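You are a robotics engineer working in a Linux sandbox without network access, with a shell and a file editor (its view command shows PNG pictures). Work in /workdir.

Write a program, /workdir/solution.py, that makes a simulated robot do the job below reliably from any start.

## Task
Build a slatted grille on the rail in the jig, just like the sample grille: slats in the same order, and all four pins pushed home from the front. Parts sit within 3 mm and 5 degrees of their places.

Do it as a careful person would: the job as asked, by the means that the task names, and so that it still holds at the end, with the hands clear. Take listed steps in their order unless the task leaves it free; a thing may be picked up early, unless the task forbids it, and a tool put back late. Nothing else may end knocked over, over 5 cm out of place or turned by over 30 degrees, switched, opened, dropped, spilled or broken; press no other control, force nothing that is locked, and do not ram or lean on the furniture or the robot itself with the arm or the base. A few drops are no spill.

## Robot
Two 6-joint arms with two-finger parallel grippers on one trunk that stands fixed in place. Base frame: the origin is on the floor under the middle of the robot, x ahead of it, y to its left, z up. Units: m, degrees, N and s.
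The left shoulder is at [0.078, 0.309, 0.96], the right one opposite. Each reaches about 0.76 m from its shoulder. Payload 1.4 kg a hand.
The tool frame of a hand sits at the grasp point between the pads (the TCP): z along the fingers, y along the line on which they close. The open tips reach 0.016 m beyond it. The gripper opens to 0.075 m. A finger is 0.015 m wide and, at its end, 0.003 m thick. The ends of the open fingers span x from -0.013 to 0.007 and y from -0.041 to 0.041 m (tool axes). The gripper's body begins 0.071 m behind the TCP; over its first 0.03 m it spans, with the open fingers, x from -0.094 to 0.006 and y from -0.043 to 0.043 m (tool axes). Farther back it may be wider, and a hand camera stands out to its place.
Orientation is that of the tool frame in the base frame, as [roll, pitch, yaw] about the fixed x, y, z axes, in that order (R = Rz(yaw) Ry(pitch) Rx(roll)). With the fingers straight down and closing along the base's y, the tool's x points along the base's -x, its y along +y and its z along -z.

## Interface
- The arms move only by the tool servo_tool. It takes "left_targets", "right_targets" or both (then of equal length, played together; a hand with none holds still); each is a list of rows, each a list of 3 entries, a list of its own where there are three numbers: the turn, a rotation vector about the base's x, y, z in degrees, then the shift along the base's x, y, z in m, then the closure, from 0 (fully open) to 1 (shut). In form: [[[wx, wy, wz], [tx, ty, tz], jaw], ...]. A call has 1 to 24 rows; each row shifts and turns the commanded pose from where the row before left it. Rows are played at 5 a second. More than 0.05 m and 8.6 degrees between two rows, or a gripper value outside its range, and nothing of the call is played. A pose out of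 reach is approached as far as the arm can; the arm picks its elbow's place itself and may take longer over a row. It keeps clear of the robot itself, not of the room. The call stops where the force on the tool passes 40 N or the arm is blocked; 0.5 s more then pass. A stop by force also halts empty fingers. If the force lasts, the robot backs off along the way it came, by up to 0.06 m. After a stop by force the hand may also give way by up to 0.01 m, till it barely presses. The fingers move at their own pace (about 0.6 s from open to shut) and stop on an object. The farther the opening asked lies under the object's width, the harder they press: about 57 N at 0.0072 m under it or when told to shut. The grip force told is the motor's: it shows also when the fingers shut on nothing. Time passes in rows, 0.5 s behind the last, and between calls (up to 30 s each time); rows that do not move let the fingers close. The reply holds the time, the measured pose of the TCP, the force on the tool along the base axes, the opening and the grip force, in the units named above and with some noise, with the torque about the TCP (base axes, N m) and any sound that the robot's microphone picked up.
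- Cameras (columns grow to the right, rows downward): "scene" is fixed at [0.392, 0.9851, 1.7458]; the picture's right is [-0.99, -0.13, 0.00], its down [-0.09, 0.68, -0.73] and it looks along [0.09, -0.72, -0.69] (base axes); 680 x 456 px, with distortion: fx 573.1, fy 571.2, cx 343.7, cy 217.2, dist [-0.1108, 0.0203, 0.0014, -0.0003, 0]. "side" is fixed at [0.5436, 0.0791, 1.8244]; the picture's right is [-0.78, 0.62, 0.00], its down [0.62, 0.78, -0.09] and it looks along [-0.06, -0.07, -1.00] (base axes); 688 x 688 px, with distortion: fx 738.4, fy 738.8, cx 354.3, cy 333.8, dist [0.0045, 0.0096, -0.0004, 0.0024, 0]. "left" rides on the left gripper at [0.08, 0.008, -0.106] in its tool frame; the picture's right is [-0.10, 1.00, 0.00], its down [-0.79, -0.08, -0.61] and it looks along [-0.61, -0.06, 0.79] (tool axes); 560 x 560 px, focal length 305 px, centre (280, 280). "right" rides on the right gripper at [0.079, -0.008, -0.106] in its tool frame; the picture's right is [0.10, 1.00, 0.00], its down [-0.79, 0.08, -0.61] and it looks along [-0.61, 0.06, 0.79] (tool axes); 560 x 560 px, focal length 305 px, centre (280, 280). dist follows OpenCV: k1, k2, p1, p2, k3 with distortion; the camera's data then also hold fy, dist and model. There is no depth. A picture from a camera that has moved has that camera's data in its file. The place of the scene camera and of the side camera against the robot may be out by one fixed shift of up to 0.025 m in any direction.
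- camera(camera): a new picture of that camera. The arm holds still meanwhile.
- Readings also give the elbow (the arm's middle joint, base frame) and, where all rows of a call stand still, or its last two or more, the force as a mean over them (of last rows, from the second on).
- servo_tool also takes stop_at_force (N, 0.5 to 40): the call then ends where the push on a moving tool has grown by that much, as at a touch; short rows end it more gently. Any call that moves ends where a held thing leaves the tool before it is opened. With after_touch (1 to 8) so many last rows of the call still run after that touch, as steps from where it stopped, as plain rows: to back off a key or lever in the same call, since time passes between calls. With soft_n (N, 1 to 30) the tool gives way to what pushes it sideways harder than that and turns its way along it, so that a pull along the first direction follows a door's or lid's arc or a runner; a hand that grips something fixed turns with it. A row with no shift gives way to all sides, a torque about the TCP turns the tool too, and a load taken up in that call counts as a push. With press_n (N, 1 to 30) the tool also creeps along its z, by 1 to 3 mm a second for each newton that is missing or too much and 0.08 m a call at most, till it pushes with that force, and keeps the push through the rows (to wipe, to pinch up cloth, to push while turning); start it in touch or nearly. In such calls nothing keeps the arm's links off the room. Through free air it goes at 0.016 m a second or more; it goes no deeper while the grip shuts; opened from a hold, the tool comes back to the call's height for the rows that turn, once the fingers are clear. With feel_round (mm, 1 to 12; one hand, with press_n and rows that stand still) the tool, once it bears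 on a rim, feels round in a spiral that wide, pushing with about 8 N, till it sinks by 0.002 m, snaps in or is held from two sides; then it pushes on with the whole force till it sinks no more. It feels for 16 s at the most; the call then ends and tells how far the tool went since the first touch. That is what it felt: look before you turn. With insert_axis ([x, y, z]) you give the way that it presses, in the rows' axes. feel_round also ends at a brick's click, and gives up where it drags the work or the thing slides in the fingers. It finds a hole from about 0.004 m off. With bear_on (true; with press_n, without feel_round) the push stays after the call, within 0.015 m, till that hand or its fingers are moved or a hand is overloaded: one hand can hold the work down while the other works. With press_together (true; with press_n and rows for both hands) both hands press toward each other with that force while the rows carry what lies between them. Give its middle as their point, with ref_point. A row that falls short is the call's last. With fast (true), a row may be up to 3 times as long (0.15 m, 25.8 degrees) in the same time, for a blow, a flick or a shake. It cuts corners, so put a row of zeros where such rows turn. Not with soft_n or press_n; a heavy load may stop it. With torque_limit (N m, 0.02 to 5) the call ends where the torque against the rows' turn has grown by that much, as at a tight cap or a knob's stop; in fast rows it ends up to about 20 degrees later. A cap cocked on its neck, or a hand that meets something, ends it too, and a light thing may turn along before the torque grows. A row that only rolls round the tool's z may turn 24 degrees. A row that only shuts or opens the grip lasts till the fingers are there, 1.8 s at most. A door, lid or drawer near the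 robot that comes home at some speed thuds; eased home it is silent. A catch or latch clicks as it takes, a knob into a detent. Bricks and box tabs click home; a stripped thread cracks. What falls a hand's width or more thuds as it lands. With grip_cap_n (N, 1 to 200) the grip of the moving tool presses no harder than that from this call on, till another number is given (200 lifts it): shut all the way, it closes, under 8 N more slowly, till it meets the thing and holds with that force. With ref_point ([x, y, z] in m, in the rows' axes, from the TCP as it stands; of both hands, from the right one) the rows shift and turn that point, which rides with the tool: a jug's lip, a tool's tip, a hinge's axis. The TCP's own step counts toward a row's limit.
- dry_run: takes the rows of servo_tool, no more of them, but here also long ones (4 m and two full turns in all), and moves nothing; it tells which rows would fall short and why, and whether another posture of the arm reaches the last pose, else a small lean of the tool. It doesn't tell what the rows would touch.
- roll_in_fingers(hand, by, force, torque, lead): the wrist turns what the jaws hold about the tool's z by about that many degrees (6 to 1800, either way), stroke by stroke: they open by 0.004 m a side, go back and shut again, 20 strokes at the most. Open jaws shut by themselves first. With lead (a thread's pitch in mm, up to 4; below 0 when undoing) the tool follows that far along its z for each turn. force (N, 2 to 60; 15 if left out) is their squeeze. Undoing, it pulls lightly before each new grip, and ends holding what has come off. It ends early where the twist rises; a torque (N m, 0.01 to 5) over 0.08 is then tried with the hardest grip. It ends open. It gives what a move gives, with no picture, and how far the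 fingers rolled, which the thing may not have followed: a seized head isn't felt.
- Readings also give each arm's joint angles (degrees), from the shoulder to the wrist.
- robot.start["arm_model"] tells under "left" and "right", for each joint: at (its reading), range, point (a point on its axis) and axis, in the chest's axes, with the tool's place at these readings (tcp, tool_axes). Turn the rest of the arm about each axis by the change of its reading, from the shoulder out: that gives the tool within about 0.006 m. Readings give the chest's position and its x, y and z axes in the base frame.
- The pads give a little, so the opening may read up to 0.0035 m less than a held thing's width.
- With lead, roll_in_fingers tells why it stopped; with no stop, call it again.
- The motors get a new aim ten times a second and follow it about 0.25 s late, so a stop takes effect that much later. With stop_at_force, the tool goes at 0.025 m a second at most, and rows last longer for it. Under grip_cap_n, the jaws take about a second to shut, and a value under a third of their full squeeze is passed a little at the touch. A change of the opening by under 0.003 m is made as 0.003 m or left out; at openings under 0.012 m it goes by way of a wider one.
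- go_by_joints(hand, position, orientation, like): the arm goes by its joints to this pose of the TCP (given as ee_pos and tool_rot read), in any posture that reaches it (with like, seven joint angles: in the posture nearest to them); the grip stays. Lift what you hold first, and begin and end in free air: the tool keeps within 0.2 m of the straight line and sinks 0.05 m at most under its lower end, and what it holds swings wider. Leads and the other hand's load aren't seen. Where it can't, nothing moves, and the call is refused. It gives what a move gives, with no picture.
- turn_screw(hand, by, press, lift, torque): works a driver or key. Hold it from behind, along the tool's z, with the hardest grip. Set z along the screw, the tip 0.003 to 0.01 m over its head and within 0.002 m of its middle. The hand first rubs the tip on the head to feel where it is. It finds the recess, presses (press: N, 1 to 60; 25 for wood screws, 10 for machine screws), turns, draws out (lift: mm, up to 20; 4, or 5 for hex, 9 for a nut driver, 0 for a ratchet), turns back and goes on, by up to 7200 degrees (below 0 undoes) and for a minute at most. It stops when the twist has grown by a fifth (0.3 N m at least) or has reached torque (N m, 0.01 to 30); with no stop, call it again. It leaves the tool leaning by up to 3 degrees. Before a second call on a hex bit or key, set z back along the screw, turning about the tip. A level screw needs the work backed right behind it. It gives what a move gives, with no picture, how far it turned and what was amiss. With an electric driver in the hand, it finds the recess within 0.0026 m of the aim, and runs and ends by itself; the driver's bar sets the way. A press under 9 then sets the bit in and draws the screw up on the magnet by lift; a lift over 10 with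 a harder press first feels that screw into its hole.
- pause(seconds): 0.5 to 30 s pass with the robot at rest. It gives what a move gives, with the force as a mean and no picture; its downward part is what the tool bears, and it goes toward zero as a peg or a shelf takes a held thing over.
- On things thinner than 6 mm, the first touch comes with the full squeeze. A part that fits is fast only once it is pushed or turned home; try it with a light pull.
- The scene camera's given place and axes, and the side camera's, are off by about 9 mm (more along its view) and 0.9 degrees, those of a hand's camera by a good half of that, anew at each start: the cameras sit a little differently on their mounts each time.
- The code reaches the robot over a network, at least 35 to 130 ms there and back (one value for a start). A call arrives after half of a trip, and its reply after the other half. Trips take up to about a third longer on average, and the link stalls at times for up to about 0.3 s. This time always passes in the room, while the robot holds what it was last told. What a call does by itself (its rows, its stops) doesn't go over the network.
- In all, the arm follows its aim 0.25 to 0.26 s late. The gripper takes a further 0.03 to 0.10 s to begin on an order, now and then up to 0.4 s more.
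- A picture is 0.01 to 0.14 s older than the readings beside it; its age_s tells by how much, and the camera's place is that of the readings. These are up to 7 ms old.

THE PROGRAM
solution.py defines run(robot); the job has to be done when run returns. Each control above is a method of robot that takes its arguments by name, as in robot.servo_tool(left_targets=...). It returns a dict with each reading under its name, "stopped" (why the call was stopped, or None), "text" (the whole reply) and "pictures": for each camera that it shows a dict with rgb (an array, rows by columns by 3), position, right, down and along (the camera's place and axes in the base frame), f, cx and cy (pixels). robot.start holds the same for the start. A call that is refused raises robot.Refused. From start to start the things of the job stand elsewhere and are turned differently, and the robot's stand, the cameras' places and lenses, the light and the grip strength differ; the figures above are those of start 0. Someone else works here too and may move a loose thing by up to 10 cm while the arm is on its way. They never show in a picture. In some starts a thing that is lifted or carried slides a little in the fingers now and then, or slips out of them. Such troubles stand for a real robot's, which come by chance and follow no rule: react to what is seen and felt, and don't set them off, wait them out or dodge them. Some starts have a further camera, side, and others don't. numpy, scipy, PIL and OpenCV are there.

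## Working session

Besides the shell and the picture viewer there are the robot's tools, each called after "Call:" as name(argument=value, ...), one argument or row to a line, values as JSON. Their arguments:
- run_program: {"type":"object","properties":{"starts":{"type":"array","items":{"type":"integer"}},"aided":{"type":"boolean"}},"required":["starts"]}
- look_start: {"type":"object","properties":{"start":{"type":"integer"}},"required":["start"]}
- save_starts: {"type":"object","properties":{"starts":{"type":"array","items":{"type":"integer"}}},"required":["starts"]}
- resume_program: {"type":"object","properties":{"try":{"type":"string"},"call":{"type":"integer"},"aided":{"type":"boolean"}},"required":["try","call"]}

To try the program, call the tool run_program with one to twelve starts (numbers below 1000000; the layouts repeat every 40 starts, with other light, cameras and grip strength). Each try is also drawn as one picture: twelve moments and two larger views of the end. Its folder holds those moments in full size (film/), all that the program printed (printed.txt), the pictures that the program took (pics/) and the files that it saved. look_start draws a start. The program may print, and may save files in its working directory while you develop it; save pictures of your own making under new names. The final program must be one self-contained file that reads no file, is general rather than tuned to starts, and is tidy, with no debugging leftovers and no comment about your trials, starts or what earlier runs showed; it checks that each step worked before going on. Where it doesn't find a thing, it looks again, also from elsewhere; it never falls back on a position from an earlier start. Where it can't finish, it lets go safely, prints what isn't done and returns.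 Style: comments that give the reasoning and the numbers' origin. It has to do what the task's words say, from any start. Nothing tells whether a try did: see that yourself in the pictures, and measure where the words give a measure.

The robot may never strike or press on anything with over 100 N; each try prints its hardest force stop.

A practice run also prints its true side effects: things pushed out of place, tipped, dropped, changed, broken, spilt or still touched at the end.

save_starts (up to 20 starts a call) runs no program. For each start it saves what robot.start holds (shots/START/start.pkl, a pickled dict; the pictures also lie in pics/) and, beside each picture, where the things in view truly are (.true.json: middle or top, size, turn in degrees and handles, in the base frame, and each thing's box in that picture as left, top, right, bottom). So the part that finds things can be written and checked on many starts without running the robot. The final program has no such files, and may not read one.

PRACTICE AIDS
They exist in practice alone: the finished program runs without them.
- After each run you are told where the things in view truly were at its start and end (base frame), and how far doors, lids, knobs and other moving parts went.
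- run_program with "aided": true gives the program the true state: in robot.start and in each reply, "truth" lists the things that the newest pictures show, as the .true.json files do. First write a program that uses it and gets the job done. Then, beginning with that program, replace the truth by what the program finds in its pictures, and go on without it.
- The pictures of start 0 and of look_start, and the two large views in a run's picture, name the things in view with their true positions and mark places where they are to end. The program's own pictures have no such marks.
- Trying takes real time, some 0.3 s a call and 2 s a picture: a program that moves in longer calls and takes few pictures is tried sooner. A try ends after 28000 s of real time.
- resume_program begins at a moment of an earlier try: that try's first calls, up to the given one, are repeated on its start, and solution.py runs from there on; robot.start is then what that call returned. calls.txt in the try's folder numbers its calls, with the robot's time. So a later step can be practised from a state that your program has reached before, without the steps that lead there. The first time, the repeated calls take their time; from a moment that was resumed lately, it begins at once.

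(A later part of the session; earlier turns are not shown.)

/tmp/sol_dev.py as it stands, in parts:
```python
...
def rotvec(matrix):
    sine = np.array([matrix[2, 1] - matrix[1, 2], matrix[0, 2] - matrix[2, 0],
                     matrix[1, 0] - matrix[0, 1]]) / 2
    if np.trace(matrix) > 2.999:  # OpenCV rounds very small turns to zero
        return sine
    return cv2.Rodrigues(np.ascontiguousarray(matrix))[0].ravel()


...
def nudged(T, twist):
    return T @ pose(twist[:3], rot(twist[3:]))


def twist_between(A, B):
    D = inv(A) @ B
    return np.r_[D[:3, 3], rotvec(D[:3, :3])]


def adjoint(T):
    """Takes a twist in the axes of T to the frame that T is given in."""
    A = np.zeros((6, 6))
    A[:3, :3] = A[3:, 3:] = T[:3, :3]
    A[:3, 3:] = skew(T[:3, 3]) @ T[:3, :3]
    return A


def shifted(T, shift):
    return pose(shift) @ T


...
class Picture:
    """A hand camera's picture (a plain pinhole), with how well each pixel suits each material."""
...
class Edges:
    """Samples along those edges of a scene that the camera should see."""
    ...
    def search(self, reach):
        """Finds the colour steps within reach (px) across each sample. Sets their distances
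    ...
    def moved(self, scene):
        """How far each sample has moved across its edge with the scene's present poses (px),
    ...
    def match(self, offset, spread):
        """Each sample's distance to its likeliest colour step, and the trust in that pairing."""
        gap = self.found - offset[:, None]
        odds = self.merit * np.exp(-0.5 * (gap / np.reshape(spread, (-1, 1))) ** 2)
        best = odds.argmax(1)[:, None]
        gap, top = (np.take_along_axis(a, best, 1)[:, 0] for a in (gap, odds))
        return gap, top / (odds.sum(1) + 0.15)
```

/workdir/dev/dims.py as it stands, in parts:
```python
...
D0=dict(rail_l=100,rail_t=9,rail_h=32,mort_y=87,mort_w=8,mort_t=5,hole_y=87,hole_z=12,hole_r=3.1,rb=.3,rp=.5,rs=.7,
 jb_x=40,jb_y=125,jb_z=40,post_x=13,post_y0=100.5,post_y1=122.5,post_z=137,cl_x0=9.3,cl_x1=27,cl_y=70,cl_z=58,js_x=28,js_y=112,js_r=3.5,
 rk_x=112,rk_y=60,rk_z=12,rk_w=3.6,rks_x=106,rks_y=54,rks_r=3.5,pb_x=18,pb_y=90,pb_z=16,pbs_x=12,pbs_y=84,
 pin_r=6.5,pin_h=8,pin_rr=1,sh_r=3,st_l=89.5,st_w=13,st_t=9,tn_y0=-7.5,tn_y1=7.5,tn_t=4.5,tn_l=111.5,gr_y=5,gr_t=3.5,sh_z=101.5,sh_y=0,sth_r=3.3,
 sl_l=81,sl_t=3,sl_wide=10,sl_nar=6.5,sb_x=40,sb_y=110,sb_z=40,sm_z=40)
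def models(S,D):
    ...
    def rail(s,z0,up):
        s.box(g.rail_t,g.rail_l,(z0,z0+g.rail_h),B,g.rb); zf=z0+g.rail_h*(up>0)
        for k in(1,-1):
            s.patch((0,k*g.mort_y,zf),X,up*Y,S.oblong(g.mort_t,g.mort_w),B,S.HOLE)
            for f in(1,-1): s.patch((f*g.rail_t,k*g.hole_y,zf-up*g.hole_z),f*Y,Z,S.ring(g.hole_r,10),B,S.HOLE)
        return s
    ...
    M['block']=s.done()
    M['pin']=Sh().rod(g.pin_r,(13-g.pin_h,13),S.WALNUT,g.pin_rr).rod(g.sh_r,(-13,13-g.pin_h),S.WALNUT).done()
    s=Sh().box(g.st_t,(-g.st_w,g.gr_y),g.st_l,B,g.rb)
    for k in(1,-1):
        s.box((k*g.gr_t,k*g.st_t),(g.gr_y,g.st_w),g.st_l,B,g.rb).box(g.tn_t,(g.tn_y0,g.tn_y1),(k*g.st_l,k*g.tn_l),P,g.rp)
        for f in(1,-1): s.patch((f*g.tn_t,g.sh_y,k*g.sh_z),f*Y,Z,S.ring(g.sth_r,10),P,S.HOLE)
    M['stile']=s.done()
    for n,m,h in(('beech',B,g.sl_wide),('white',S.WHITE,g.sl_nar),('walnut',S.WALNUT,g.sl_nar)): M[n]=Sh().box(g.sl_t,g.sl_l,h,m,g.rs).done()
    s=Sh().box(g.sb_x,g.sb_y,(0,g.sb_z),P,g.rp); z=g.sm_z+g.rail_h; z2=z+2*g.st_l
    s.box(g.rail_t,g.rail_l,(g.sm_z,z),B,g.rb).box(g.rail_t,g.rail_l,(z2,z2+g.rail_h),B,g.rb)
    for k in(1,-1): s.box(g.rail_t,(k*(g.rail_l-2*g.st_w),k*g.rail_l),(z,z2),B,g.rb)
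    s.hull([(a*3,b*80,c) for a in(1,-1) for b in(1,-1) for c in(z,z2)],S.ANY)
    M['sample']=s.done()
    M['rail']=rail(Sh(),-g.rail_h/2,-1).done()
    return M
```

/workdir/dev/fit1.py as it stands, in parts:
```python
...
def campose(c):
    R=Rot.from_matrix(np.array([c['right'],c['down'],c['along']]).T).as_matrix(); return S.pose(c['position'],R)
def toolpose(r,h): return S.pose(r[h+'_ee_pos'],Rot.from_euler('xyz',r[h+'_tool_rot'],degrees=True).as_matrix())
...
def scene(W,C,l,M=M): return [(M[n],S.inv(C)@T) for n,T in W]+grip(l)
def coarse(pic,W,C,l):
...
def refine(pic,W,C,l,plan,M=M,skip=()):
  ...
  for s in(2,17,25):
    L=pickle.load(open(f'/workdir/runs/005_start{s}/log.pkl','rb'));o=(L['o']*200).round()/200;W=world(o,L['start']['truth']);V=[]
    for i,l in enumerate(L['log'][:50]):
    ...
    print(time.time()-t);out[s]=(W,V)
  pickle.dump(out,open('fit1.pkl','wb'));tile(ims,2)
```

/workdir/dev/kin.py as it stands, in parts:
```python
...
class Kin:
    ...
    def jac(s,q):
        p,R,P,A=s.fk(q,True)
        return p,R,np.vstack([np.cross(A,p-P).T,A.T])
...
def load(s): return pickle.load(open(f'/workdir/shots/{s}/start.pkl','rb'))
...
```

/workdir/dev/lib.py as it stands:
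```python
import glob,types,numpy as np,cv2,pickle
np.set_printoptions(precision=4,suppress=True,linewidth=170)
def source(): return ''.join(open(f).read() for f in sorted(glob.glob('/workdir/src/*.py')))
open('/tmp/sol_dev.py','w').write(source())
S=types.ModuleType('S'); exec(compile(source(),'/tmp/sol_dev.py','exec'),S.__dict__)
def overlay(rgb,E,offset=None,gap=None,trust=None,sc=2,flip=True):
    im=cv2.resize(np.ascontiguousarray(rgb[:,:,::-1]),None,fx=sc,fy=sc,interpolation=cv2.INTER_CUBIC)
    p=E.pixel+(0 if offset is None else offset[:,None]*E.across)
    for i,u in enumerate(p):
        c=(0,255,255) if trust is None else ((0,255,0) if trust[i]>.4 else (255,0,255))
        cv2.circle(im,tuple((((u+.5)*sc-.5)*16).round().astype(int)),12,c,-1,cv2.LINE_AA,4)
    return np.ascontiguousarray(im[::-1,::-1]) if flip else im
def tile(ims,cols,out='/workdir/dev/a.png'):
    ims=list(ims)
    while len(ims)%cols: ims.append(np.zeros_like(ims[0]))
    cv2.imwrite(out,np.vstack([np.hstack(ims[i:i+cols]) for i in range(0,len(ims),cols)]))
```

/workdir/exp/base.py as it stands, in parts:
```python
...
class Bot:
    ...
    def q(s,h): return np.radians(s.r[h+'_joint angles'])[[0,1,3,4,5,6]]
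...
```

View /workdir/dev/a.png

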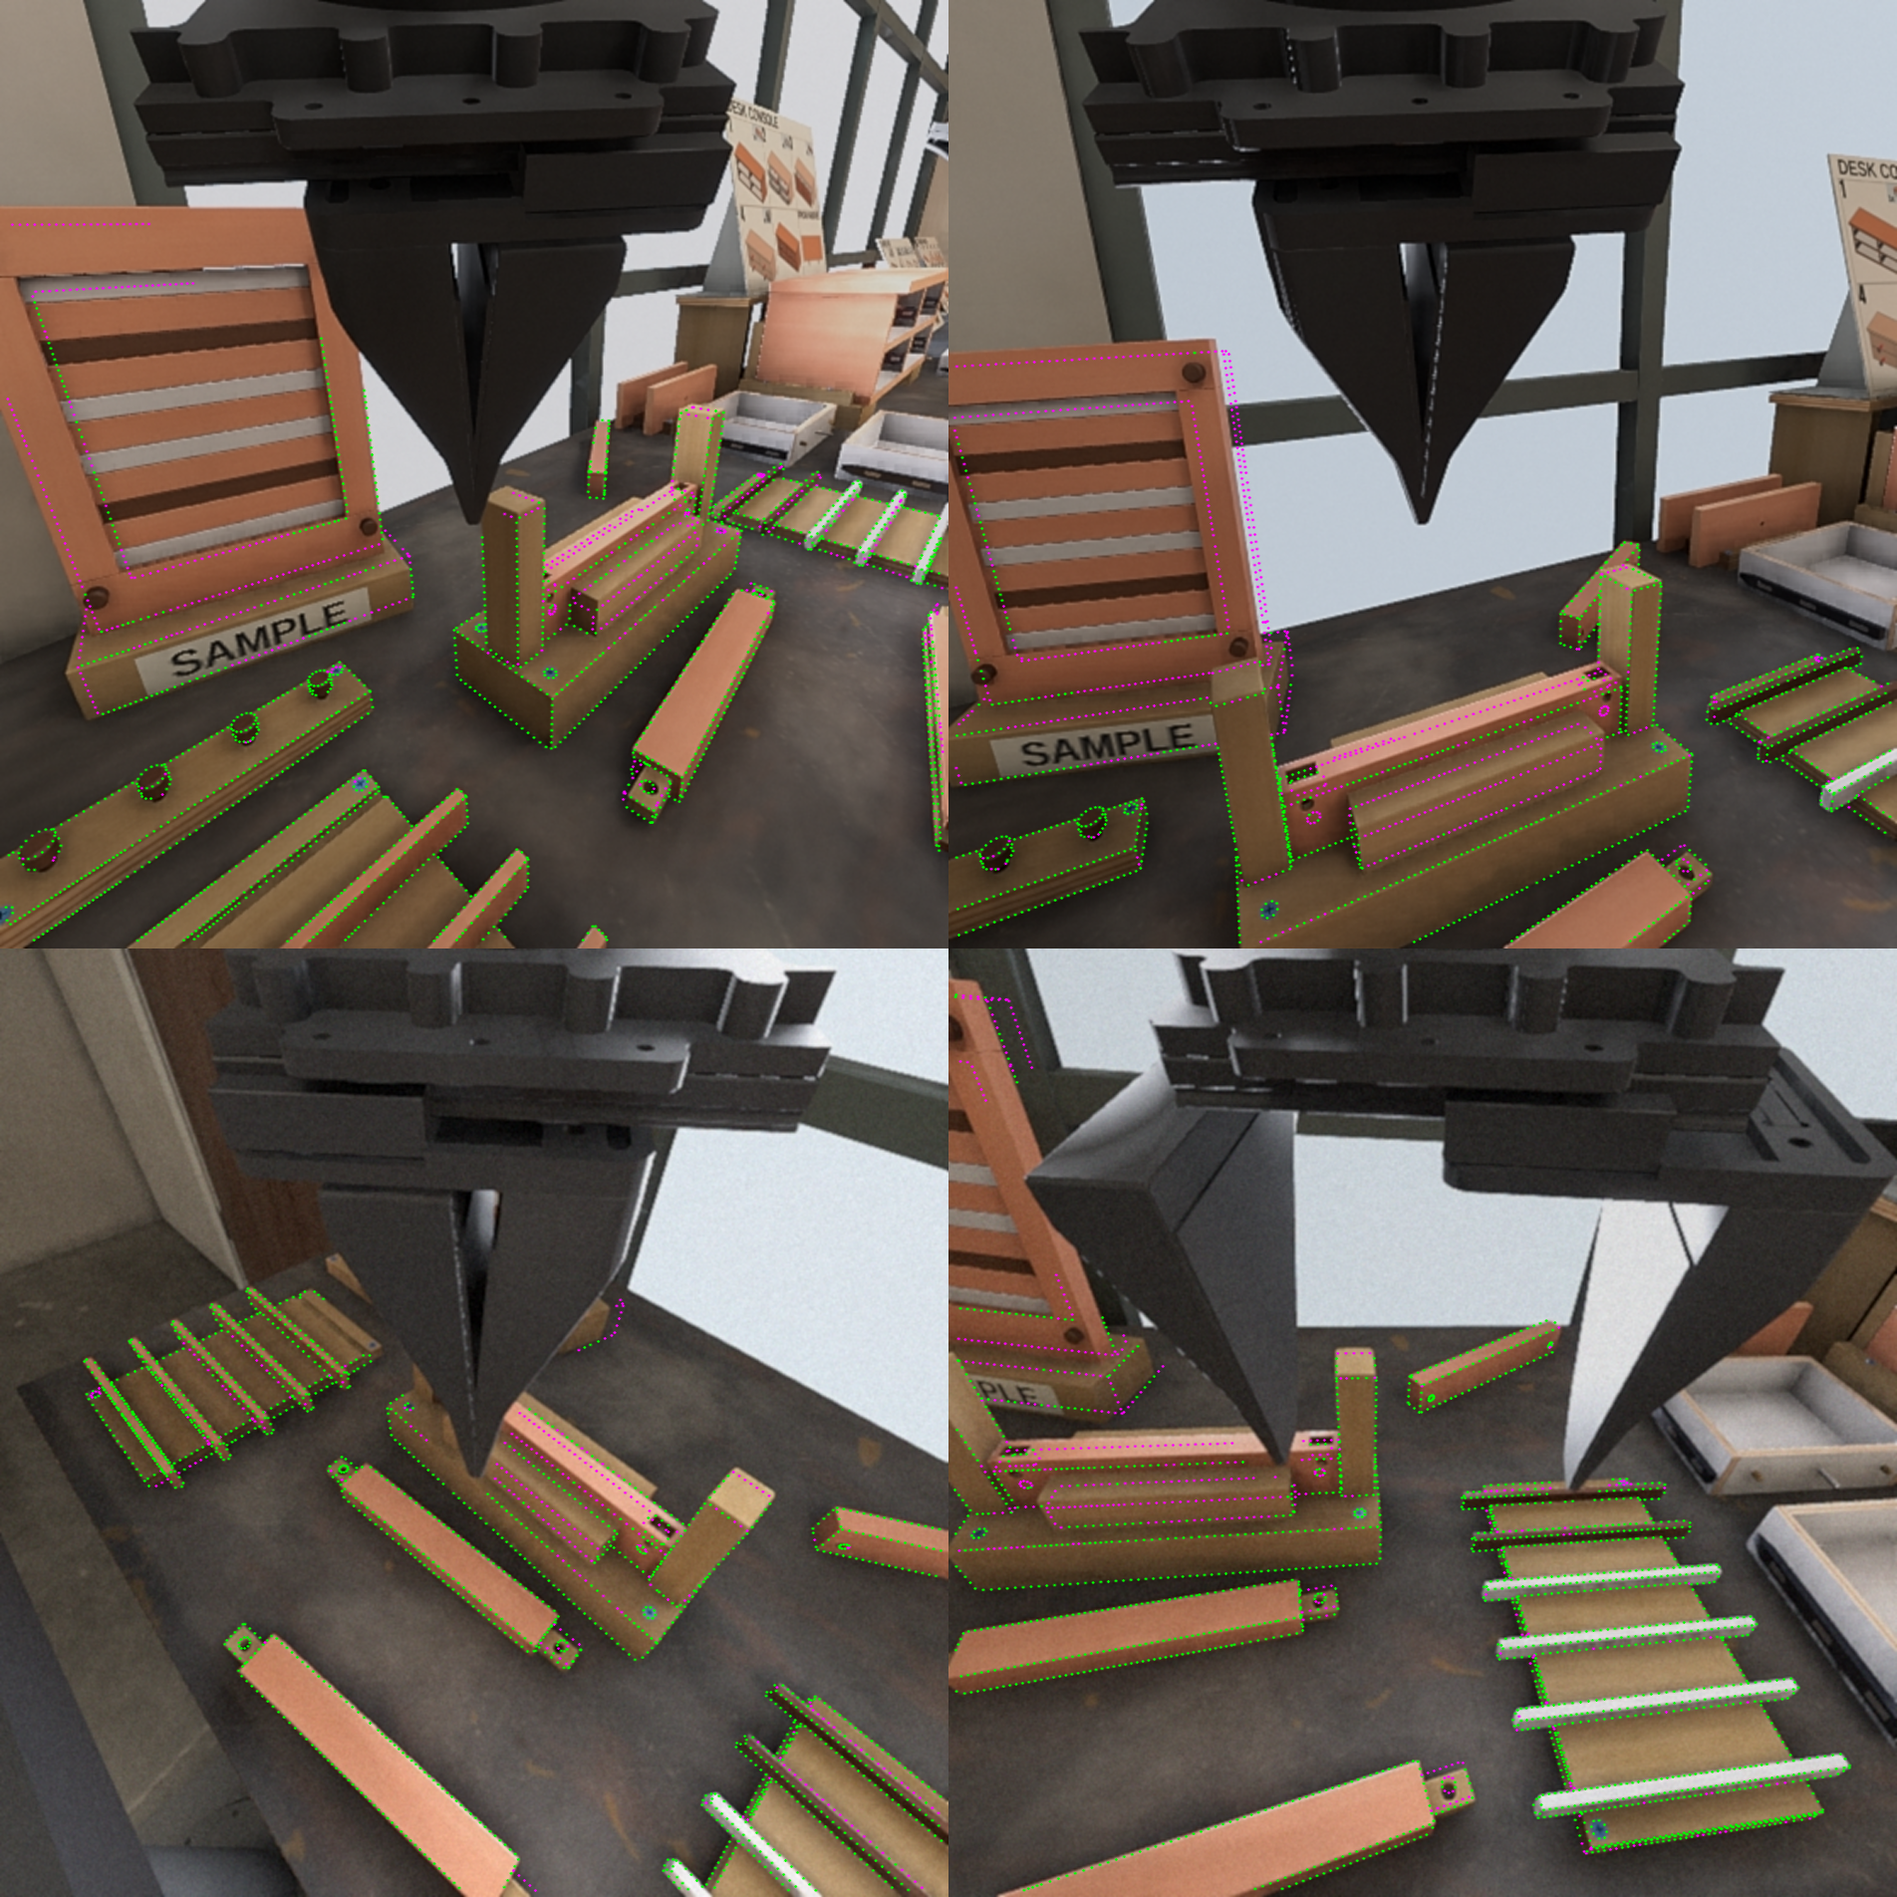

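```bash
cd /workdir/dev; cat > ba1.py <<'E'
from fit1 import *
out=pickle.load(open('fit1.pkl','rb'))
D=dict(dims.D0);D.update(cl_z=62,hole_z=8,tn_y1=5,sh_z=100,sh_y=-1,sb_x=35,post_z=138)
fixed={'sl_l','sl_t','sl_wide','sl_nar','rail_l','rail_t','rail_h','st_w','st_t','tn_l'}
names=list(D);views=[];Ws={}
for s,(W,V) in out.items():
    L=pickle.load(open(f'/workdir/runs/005_start{s}/log.pkl','rb'))
    W[4]=('sample',S.shifted(W[4][1],[-.005,.003,0]));Ws[s]=W
    for i,C in enumerate(V): views.append([s,i,L['log'][i],C,0])
W0={s:list(W) for s,W in Ws.items()};D0=dict(D)
nb=23;cint=np.zeros(3)
def local(shape,E,m,T):
    i=E.index[m];sh0=shape[0];l0=sh0.lines[sh0.line_of[i]];l1=shape[1].lines[sh0.line_of[i]];p=sh0.part[i][:,None]
    d=l1-l0;base=sh0.points[i]
    return d[:,:3]*(1-p)+d[:,3:6]*p+(E.local[m]-base)*(d[:,12:13]/np.maximum(l0[:,12:13],1e-9))
for it,(reach,sp) in enumerate([(12,5),(10,4),(8,3),(6,2.5),(5,2),(4,1.5),(3,1.2),(3,1),(3,.8),(3,.7),(3,.7),(3,.7)]):
    M=dims.models(S,D);Md=[dims.models(S,{**D,n:D[n]+.01}) for n in names]
    dep={k:[j for j in range(len(names)) if np.abs(Md[j][k].lines-M[k].lines).max()>1e-9] for k in M}
    nd=len(names)+3;N=nd+3*nb*6+6*len(views);H=np.zeros((N,N));g=np.zeros(N);ss=[];q=[]
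    for vi,v in enumerate(views):
        s,i,l,C,_=v;W=Ws[s];si=list(Ws).index(s);pic=S.Picture(l['pic']);pic.f+=cint[0];pic.centre+=cint[1:]
        sc=scene(W,C,l,M);E=S.Edges(pic,sc,range(nb)).search(reach);off,J=E.moved(sc);gap,tr=E.match(off,sp)
        v[4]=(E.match(off,1.)[1][E.owner!=4]>.4).mean();ci=nd+3*nb*6+6*vi+np.arange(6);H[ci,ci]+=1e2
        if v[4]<.65: continue
        q.append(v[4]);ss.append(np.sqrt((tr*gap**2).sum()/tr.sum()))
        for b in np.unique(E.owner):
            m=E.owner==b;k=W[b][0];T=sc[b][1];Jb=-J[m]@S.adjoint(T)
            Jd=[np.sum(Jb[:,:3]*local((M[k],Md[j][k]),E,m,T),1)/.01 for j in dep[k]]
            Ji=np.c_[np.sum((E.pixel[m]-pic.centre)*E.across[m],1)/pic.f,E.across[m]]
            A=np.c_[np.array(Jd).T,Ji,Jb,J[m]];idx=np.r_[dep[k],nd-3+np.arange(3),nd+(si*nb+b)*6+np.arange(6),ci].astype(int)
            w=tr[m]/sp**2*np.where(E.crease[m],.3,1)/3
            H[np.ix_(idx,idx)]+=A.T@(A*w[:,None]);g[idx]+=A.T@(w*gap[m])
    for j,n in enumerate(names): p=1e8 if n in fixed else 1/3**2;H[j,j]+=p;g[j]-=p*(D[n]-D0[n])
    for j in range(3):H[nd-3+j,nd-3+j]+=1 if it>5 else 1e9
    for si,s in enumerate(Ws):
        for b,(k,T) in enumerate(Ws[s]):
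            sd=np.array([.01,.01,1e-6,1e-6,1e-6,.05])
            if k in('rack','block'): sd[:]=1e-6
            if k in('beech','white','walnut'): sd=np.array([5e-4,5e-4,1e-6,1e-6,.03,.005])
            if k=='stile': sd=np.array([1e-6,.002,.002,.02,1e-6,1e-6])
            idx=nd+(si*nb+b)*6+np.arange(6);H[idx,idx]+=1/sd**2;g[idx]-=S.twist_between(W0[s][b][1],T)/sd**2
    dx=np.linalg.solve(H,g)*1.3
    for j,n in enumerate(names):D[n]+=dx[j]
    for n in('rb','rp','rs','pin_rr'):D[n]=max(D[n],.02)
    cint+=dx[nd-3:nd]
    for si,s in enumerate(Ws): Ws[s]=[(k,S.nudged(T,dx[nd+(si*nb+b)*6:][:6])) for b,(k,T) in enumerate(Ws[s])]
    for vi,v in enumerate(views): v[3]=S.nudged(v[3],dx[nd+3*nb*6+6*vi:][:6])
    print(it,len(q),np.mean(q).round(3),np.mean(ss).round(3),cint,flush=True)
print({n:round(float(v),2) for n,v in D.items()})
for s,W in Ws.items():
    o=W0[s][1][1][:3,3]-[.095,.27,0]
    for b in(0,4,5): print(s,W[b][0],(W[b][1][:3,3]-o)*1e3,np.degrees(S.rotvec(W[b][1][:3,:3]))[2])
    print([(np.round(S.twist_between(W0[s][b][1],W[b][1])[:3]*1e3,1)).tolist() for b in range(9,14)])
pickle.dump((D,Ws,[(s,i,C,q) for s,i,l,C,q in views]),open('ba1.pkl','wb'))
E
time python3 ba1.py
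```

```text
0 143 0.847 1.932 [ 0. -0. -0.]
1 143 0.837 1.472 [ 0. -0. -0.]
2 142 0.827 1.2 [-0. -0. -0.]
3 142 0.841 1.023 [-0. -0. -0.]
4 141 0.855 0.892 [-0. -0. -0.]
5 141 0.864 0.767 [-0. -0. -0.]
6 142 0.87 0.678 [-0.8704 -0.0196 -0.5964]
7 141 0.874 0.608 [-0.9491  0.0754 -0.488 ]
8 142 0.868 0.544 [-0.9572  0.1516 -0.3895]
9 140 0.865 0.497 [-0.7104  0.0956 -0.3274]
10 141 0.871 0.444 [-0.3491  0.0385  0.0314]
11 142 0.876 0.402 [-0.1727 -0.0046  0.2907]
{'rail_l': 100.0, 'rail_t': 9.0, 'rail_h': 32.0, 'mort_y': 88.85, 'mort_w': 7.1, 'mort_t': 4.14, 'hole_y': 85.59, 'hole_z': 10.64, 'hole_r': 0.1, 'rb': 0.04, 'rp': 0.74, 'rs': 0.84, 'jb_x': 39.83, 'jb_y': 124.71, 'jb_z': 47.87, 'post_x': 13.84, 'post_y0': 100.58, 'post_y1': 121.91, 'post_z': 139.9, 'cl_x0': 9.61, 'cl_x1': 30.16, 'cl_y': 70.1, 'cl_z': 67.9, 'js_x': 33.73, 'js_y': 111.6, 'js_r': 3.36, 'rk_x': 112.18, 'rk_y': 60.17, 'rk_z': 12.12, 'rk_w': 3.44, 'rks_x': 106.0, 'rks_y': 53.89, 'rks_r': 3.37, 'pb_x': 18.42, 'pb_y': 90.18, 'pb_z': 16.28, 'pbs_x': 11.77, 'pbs_y': 83.96, 'pin_r': 6.45, 'pin_h': 9.1, 'pin_rr': 1.85, 'sh_r': 3.59, 'st_l': 89.41, 'st_w': 13.0, 'st_t': 9.0, 'tn_y0': -9.06, 'tn_y1': 5.12, 'tn_t': 3.83, 'tn_l': 111.5, 'gr_y': 4.35, 'gr_t': 3.99, 'sh_z': 100.49, 'sh_y': -2.04, 'sth_r': 3.31, 'sl_l': 81.0, 'sl_t': 3.0, 'sl_wide': 10.0, 'sl_nar': 6.5, 'sb_x': 38.79, 'sb_y': 110.34, 'sb_z': 38.01, 'sm_z': 47.24}
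2 jig [190.3113  -0.1277  -0.    ] -0.03968058773495772
2 sample [377.9064 195.6874   0.0001] -15.618834549772458
2 pin [264.3285 202.3716  17.    ] 0.19340253206542002
[[0.0, 0.6, -0.4], [0.0, 0.1, -0.0], [0.3, -0.1, -0.0], [0.6, 0.1, -0.0], [-0.4, -0.2, -0.0]]
17 jig [190.2201  -0.0273   0.    ] 0.005682957575756376
17 sample [378.7632 198.6228   0.    ] -12.70252780101625
17 pin [264.4673 202.6245  17.    ] 0.012156694098293206
[[-0.0, -0.1, -0.6], [-0.0, 0.6, -0.0], [0.1, -0.1, 0.0], [0.2, 0.1, -0.0], [-0.2, -0.4, -0.0]]
25 jig [190.3469  -0.0374   0.0001] 0.025887705722364405
25 sample [383.2912 202.3138  -0.    ] -9.870912636513625
25 pin [264.813  202.9067  17.    ] 0.13584127458117276
[[0.0, 0.1, -0.4], [0.0, 0.3, -0.3], [0.3, -0.3, -0.0], [0.1, -0.0, -0.0], [-2.5, -0.4, -0.0]]
real	1m59.867s
user	2m10.889s
sys	0m0.575s
```

```bash
cd /workdir/dev; python3 - <<'E'
s=open('ba1.py').read()
s=s.replace("W0={s:list(W) for s,W in Ws.items()};D0=dict(D)","""W0={s:list(W) for s,W in Ws.items()}
D,Ws,vv=pickle.load(open('ba1.pkl','rb'));D.update(hole_y=89,hole_z=11,hole_r=3.2,sh_r=3,sb_z=40,sm_z=48);D0=dict(D);M=dims.models(S,D)
for s in Ws: Ws[s]=[Ws[s][b] if b in(0,4) else W0[s][b] for b in range(23)]
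for v in views:
    l=v[2];pic=S.Picture(l['pic']);W=Ws[v[0]];v[3]=refine(pic,W,coarse(pic,W,campose(l['pic']),l),l,[(25,[14,12,10,8]),(16,[8,6,5,4]),(8,[4,3,2,2]),(4,[1.5,1.2,1,1])],M=M,skip=('sample',))[0]
""").replace("[(12,5),(10,4),(8,3),(6,2.5),(5,2),(4,1.5),(3,1.2),(3,1),(3,.8),(3,.7),(3,.7),(3,.7)]","[(8,2)]*4+[(5,1.5),(4,1.5),(3,1.2),(3,1),(3,.8)]+[(3,.7)]*7").replace("gap,tr=E.match(off,sp)","gap,tr=E.match(off,np.where((E.owner==4)&(it<4),4,sp))").replace("open('ba1.pkl','wb')","open('ba2.pkl','wb')")
open('ba2.py','w').write(s)
E
time python3 ba2.py | tail -15; cat > ov.py <<'E'
from fit1 import *
D,Ws,vv=pickle.load(open('ba2.pkl','rb'));M=dims.models(S,D)
L=pickle.load(open(f'/workdir/runs/005_start2/log.pkl','rb'));ims=[]
for s,i,C,q in vv:
    if s==2 and i in(8,14):
        l=L['log'][i];pic=S.Picture(l['pic']);ims.append(overlay(l['pic']['rgb'],*refine(pic,Ws[s],C,l,[(4,[])],M=M)[1:],sc=2.2)[250:,:950])
tile(ims,2)
E
python3 ov.py
```

```text
14 144 0.879 0.38 [-0.1854 -0.0414  0.334 ]
15 144 0.879 0.38 [-0.2004 -0.0438  0.3243]
{'rail_l': 100.0, 'rail_t': 9.0, 'rail_h': 32.0, 'mort_y': 88.89, 'mort_w': 7.06, 'mort_t': 4.14, 'hole_y': 88.94, 'hole_z': 10.82, 'hole_r': 2.84, 'rb': 0.09, 'rp': 0.7, 'rs': 0.85, 'jb_x': 39.77, 'jb_y': 124.72, 'jb_z': 47.96, 'post_x': 13.82, 'post_y0': 100.57, 'post_y1': 121.9, 'post_z': 139.91, 'cl_x0': 9.62, 'cl_x1': 30.15, 'cl_y': 70.1, 'cl_z': 67.93, 'js_x': 33.57, 'js_y': 111.55, 'js_r': 3.12, 'rk_x': 112.17, 'rk_y': 60.17, 'rk_z': 12.09, 'rk_w': 3.46, 'rks_x': 105.98, 'rks_y': 53.88, 'rks_r': 3.34, 'pb_x': 18.4, 'pb_y': 90.17, 'pb_z': 16.31, 'pbs_x': 11.72, 'pbs_y': 83.95, 'pin_r': 6.42, 'pin_h': 9.22, 'pin_rr': 1.7, 'sh_r': 3.58, 'st_l': 89.44, 'st_w': 13.0, 'st_t': 9.0, 'tn_y0': -9.05, 'tn_y1': 5.11, 'tn_t': 3.8, 'tn_l':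 111.5, 'gr_y': 4.21, 'gr_t': 3.9, 'sh_z': 100.49, 'sh_y': -2.03, 'sth_r': 3.31, 'sl_l': 81.0, 'sl_t': 3.0, 'sl_wide': 10.0, 'sl_nar': 6.5, 'sb_x': 39.03, 'sb_y': 110.25, 'sb_z': 38.17, 'sm_z': 47.58}
2 jig [190.2561  -0.1345  -0.    ] -0.039702649896588296
2 sample [377.8558 195.6898   0.0001] -15.611981392410463
2 pin [264.2384 202.3411  17.    ] 0.3678763611374142
[[0.0, 0.6, -0.4], [0.0, 0.1, -0.0], [0.3, -0.1, -0.0], [0.6, 0.1, 0.0], [-0.5, -0.2, 0.0]]
17 jig [190.1553  -0.0466   0.0001] 0.0013489821001489875
17 sample [381.76   204.5389   0.    ] -12.507434113835162
17 pin [264.4785 202.6455  17.    ] -0.366997545705825
[[-0.0, -0.2, -0.6], [-0.0, 0.6, -0.0], [0.1, -0.1, 0.0], [0.1, 0.1, 0.0], [-0.2, -0.3, -0.0]]
25 jig [190.2591  -0.085    0.0001] 0.022979598098168116
25 sample [381.6024 203.8142  -0.    ] -11.354253996756354
25 pin [264.8075 202.8546  17.    ] -1.030614705173888
[[0.0, 0.0, -0.4], [0.0, 0.3, -0.3], [0.2, -0.3, 0.0], [0.1, 0.0, 0.0], [-0.0, -0.3, -0.0]]
real	3m34.014s
user	4m26.390s
sys	0m0.722s
```

View /workdir/dev/a.png

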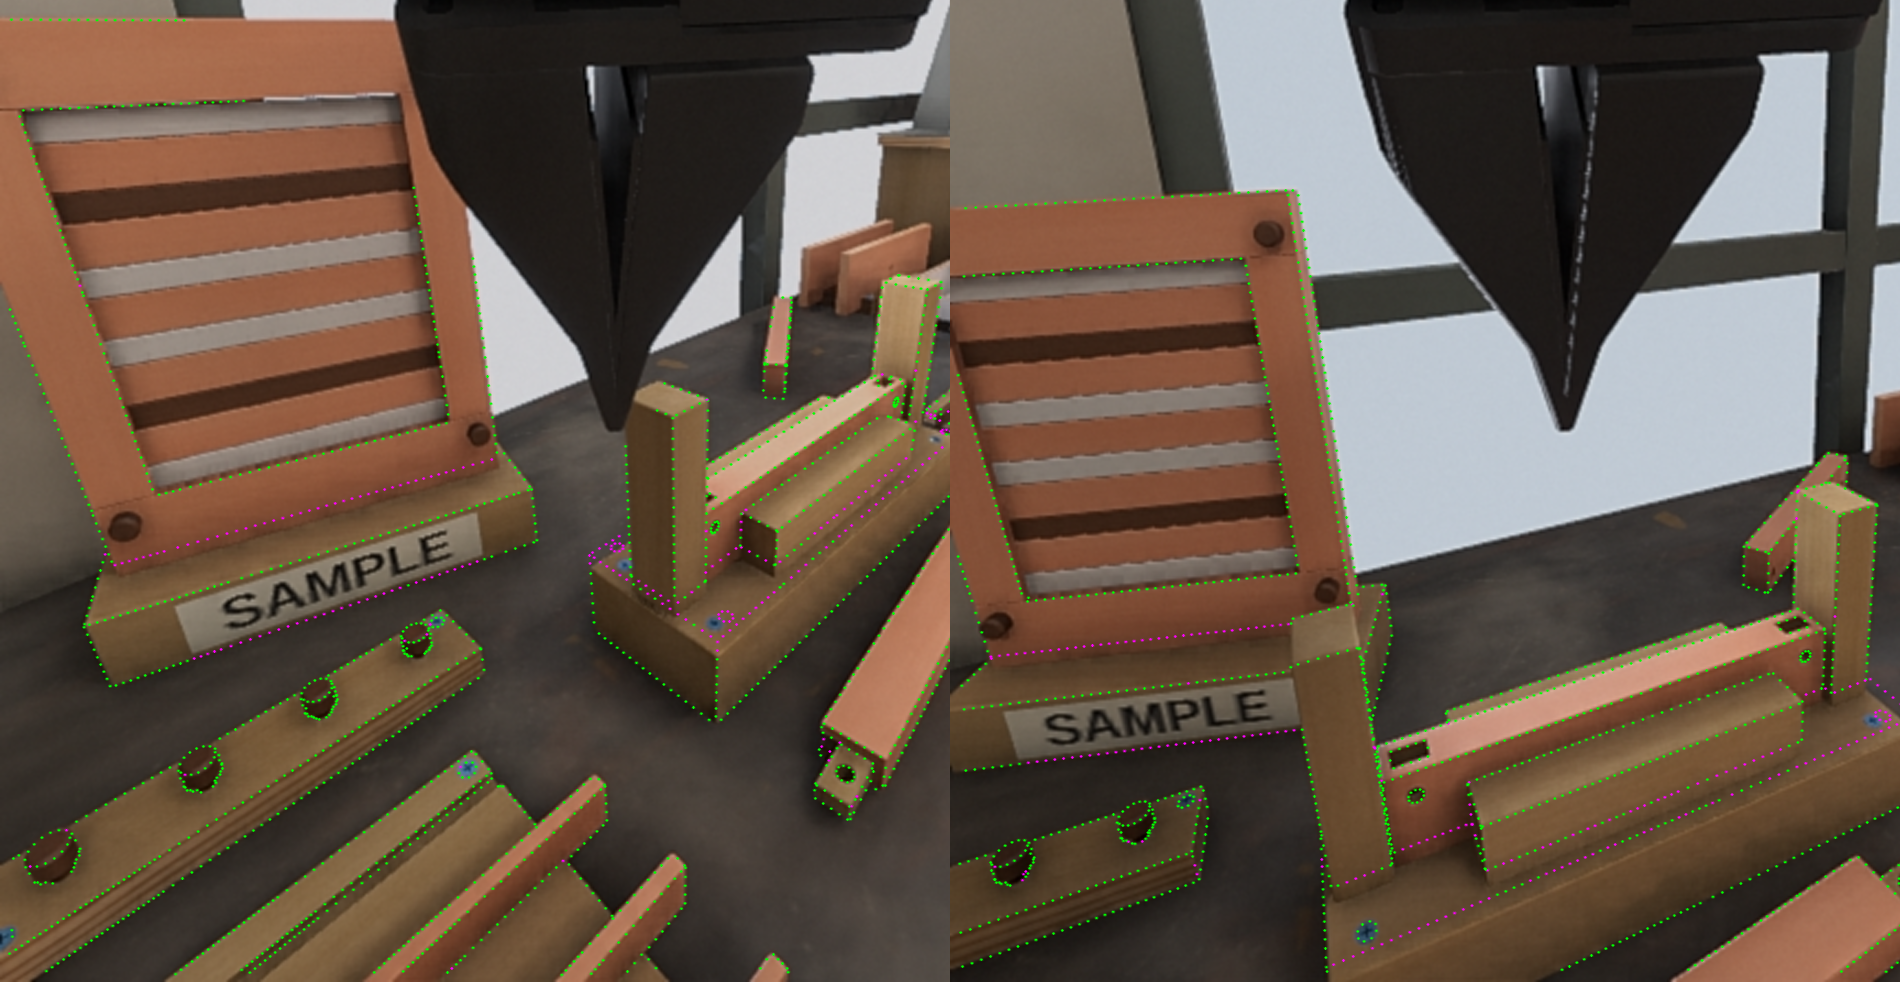

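```bash
cd /workdir/dev; python3 - <<'E'
s=open('dims.py').read()
s=s.replace("s.box(g.rail_t,g.rail_l,(z0,z0+g.rail_h),B,g.rb); zf=z0+g.rail_h*(up>0)","zf=g.br_z if up>0 else z0; s.box(g.rail_t,g.rail_l,(z0,zf if up>0 else z0+g.rail_h),B,g.rb)").replace("z=g.sm_z+g.rail_h;","z=g.sm_z;").replace("(g.sm_z,z),B","(g.sb_z,z),B").replace("sm_z=40)","sm_z=80,br_z=80)")
open('dims.py','w').write(s)
s=open('ba2.py').read()
s=s.replace("open('ba1.pkl','rb'));D.update(hole_y=89,hole_z=11,hole_r=3.2,sh_r=3,sb_z=40,sm_z=48)","open('ba2.pkl','rb'));D.update(jb_z=40,js_x=28,br_z=80,sb_z=40,sm_z=80,sb_x=40)").replace("open('ba2.pkl','wb')","open('ba3.pkl','wb')").replace("[(8,2)]*4","[(8,2)]*2").replace("[(3,.7)]*7","[(3,.7)]*5")
open('ba3.py','w').write(s)
E
time python3 ba3.py | tail -14 | grep -v '^\[\['
cat > kinerr.py <<'E'
from fit1 import *
from kin import Kin
D,Ws,vv=pickle.load(open('ba3.pkl','rb'));data={}
for s in Ws:
    L=pickle.load(open(f'/workdir/runs/005_start{s}/log.pkl','rb'))
    for h in('left','right'):
        K=Kin(L['start'],h);rows=[]
        for s_,i,C,q in vv:
            l=L['log'][i]
            if s_!=s or l['cam']!=h or q<.7: continue
            T=toolpose(l['read'],h);C0=campose(l['pic']);qq=np.radians(l['read'][h+'_joint angles'])[[0,1,3,4,5,6]]
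            rows.append((i,qq,T,C0,C))
        data[s,h]=(K,rows)
pickle.dump(data,open('kinerr.pkl','wb'))
K,rows=data[2,'right']
for i,q,T,C0,C in rows:
    Tt=C@S.inv(C0)@T;p,R,J=K.jac(q);e=np.r_[Tt[:3,3]-T[:3,3],S.rotvec(Tt[:3,:3]@T[:3,:3].T)]
    print(i,np.degrees(q).round(0),(e[:3]*1e3).round(1),np.degrees(e[3:]).round(1),'dq',np.degrees(np.linalg.solve(J,e)).round(2),'fk',((p-T[:3,3])*1e3).round(1))
E
python3 kinerr.py
```

```text
11 147 0.927 0.376 [-0.3641 -0.051   0.0985]
{'rail_l': 100.0, 'rail_t': 9.0, 'rail_h': 32.0, 'mort_y': 88.87, 'mort_w': 7.06, 'mort_t': 4.14, 'hole_y': 88.93, 'hole_z': 10.81, 'hole_r': 2.84, 'rb': 0.12, 'rp': 0.84, 'rs': 0.85, 'jb_x': 39.82, 'jb_y': 124.88, 'jb_z': 40.28, 'post_x': 13.9, 'post_y0': 100.52, 'post_y1': 121.89, 'post_z': 139.94, 'cl_x0': 9.59, 'cl_x1': 30.18, 'cl_y': 70.11, 'cl_z': 67.98, 'js_x': 28.15, 'js_y': 111.99, 'js_r': 3.63, 'rk_x': 112.2, 'rk_y': 60.19, 'rk_z': 12.15, 'rk_w': 3.43, 'rks_x': 105.98, 'rks_y': 53.88, 'rks_r': 3.35, 'pb_x': 18.44, 'pb_y': 90.19, 'pb_z': 16.39, 'pbs_x': 11.72, 'pbs_y': 83.92, 'pin_r': 6.41, 'pin_h': 9.19, 'pin_rr': 1.65, 'sh_r': 3.56, 'st_l': 89.46, 'st_w': 13.0, 'st_t': 9.0, 'tn_y0': -9.08, 'tn_y1': 5.13, 'tn_t': 3.85, 'tn_l': 111.5, 'gr_y': 4.25, 'gr_t': 3.89, 'sh_z': 100.48, 'sh_y': -2.04, 'sth_r': 3.31, 'sl_l': 81.0, 'sl_t': 3.0, 'sl_wide': 10.0, 'sl_nar': 6.5, 'sb_x': 39.25, 'sb_y': 110.06, 'sb_z': 39.25, 'sm_z': 79.61, 'br_z': 79.95}
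2 jig [190.2993  -0.1181  -0.    ] -0.03926187286393846
2 sample [377.9326 195.6241   0.0001] -15.686944911377557
2 pin [264.2497 202.3127  17.    ] 0.6212887457716361
17 jig [190.1612  -0.0703   0.0001] 0.00025139895913433387
17 sample [384.4229 213.2274  -0.    ] -9.355643504852777
17 pin [264.5186 202.6405  17.    ] -0.2556503827066162
25 jig [190.2397  -0.0826   0.0001] 0.02614923132413847
25 sample [379.6244 204.3201  -0.    ] -11.40861266929401
25 pin [264.803  202.8678  17.    ] -0.9736191018242614
25 [-27. -10. 109.  61.  88.  -7.] [ 0.9  4.5 -7.6] [0.1 2.3 1.2] dq [1.57 1.55 0.1  0.44 1.02 0.07] fk [ 0.1 -0.1  0.3]
26 [-27. -10. 109.  61.  88.  -7.] [ 1.2  4.6 -7.7] [0.2 2.3 1.2] dq [1.6  1.61 0.08 0.41 0.98 0.09] fk [-0.2 -0.1 -0.1]
27 [-27. -10. 109.  61.  88.  -7.] [ 1.2  4.6 -7.6] [0.1 2.3 1.2] dq [1.62 1.6  0.08 0.4  1.01 0.07] fk [-0.1 -0.1  0.3]
28 [ 33.   2. 106.  68.  94.  80.] [ 3.7 -6.3 -7.9] [-2.4  1.4  1.3] dq [-0.7   2.44 -0.95  0.82  1.19 -2.12] fk [-0.4  0.1 -0.2]
29 [  5. -23. 121.  66.  73. -45.] [ 0.1  2.6 -7.7] [-1.7  1.4  1.3] dq [ 2.03  1.52  0.53 -0.55  1.67  0.31] fk [ 0.4 -0.1 -0.1]
30 [ 68.  -3. 110.  47. 129.  74.] [ 10.3  -7.  -10.1] [-4.3 -0.1  0.7] dq [-1.67  1.85 -0.06 -0.27  0.5  -3.76] fk [-0.2 -0.  -0. ]
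32 [ 63. -11. 129.  30. 127.  54.] [ 9.5 -6.8 -9.6] [-4.2  0.1  0.7] dq [-1.74  2.41 -0.28 -0.67  0.27 -3.8 ] fk [ 0.4 -0.3  0. ]
33 [41. 20. 78. 78. 90.  2.] [ 3.7 -3.1 -7.5] [-2.6  0.8  1.6] dq [ 0.05  2.35 -1.25  1.22  1.33 -1.63] fk [ 0.  -0.3  0. ]
34 [ 15. -25. 135.  39.  70. -29.] [ 2.   1.5 -9.9] [-2.2  1.1  0.9] dq [ 1.53  2.51 -0.02 -0.71  1.92 -0.44] fk [ 0.1 -0.5 -0.2]
35 [38. 26. 69. 72. 93. 19.] [ 4.  -4.4 -9. ] [-2.8  1.1  1.3] dq [-0.16  2.69 -2.02  1.81  1.22 -1.72] fk [ 0.  -0.1 -0.5]
36 [ 32.  -2. 109.  63. 100.  46.] [ 3.4 -4.3 -7.6] [-2.5  1.6  1.5] dq [-0.28  2.63 -0.94  0.64  1.01 -2.03] fk [0.1 0.1 0.3]
37 [  4. -34. 128.  55.  82. -14.] [ 2.   1.4 -8.7] [-1.8  1.7  1. ] dq [ 1.89  2.12  0.41 -0.64  1.9  -0.08] fk [ 0.2 -0.2  0. ]
38 [ 31. -21. 136.  21. 107. -24.] [ 5.  -2.5 -9.6] [-3.1  1.4  0.4] dq [-0.16  3.18 -0.57 -0.35  0.99 -1.86] fk [0.4 0.  0.6]
39 [ 33. -15. 118.  52.  92.  18.] [ 4.  -3.6 -9. ] [-2.9  1.   1.1] dq [-0.04  2.56 -0.48  0.29  1.28 -1.78] fk [-0.1  0.1  0.3]
40 [ 25.  24.  80.  61. 103.  31.] [ 2.4 -2.9 -7.8] [-2.5  1.9  1.3] dq [ 0.09  2.79 -2.38  1.96  1.1  -1.59] fk [ 0.1  0.2 -0.4]
41 [ 29. -15. 127.  34.  93.   4.] [ 4.1 -2.9 -9.5] [-2.9  1.3  0.7] dq [ 0.1   2.99 -0.91  0.37  1.3  -1.59] fk [ 0.4 -0.2 -0.2]
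42 [ 34.   2. 101.  58.  96. -25.] [ 2.6 -3.2 -8.4] [-2.8  1.1  1. ] dq [ 0.11  2.12 -0.46  0.68  1.29 -1.44] fk [ 0.3 -0.1 -0.5]
43 [ 39. -20. 132.  38. 102.  65.] [  6.   -6.2 -10.8] [-3.2  1.1  1. ] dq [-1.31  2.97 -0.53 -0.2   0.42 -2.9 ] fk [-0.2  0.  -0.5]
44 [ 30.   4. 100.  50.  98.  14.] [ 3.5 -2.5 -8.9] [-2.9  1.4  1.1] dq [ 0.09  2.6  -1.39  1.2   1.11 -1.71] fk [0.2 0.3 0. ]
45 [ -1. -32. 139.  39.  62. -34.] [ 2.3  3.8 -9.4] [-1.6  1.4  0.7] dq [ 2.5   2.14  0.32 -1.36  2.38  0.61] fk [0.1 0.  0. ]
46 [38. 15. 88. 75. 90. 34.] [ 5.  -5.4 -7.1] [-2.5  1.   1.4] dq [-0.42  2.5  -1.43  1.27  1.3  -1.9 ] fk [-0.5 -0.1 -0.1]
47 [48. 12. 91. 74. 95. 72.] [ 6.1 -7.  -9.4] [-2.9  0.8  1.4] dq [-0.9   2.37 -0.9   1.04  1.2  -2.37] fk [-0.1 -0.3 -0.4]
48 [ 38.  -6. 112.  55.  96.  16.] [ 3.9 -3.8 -8.7] [-3.1  1.   1.3] dq [-0.08  2.6  -0.69  0.56  1.25 -1.88] fk [ 0.2 -0.1 -0.2]
49 [32. 18. 85. 56. 97. 18.] [ 3.  -2.7 -8.8] [-2.8  1.4  1.4] dq [ 0.08  2.68 -1.95  1.73  1.08 -1.79] fk [-0.   0.1  0.1]
real	2m40.405s
user	3m22.098s
sys	0m0.540s
```

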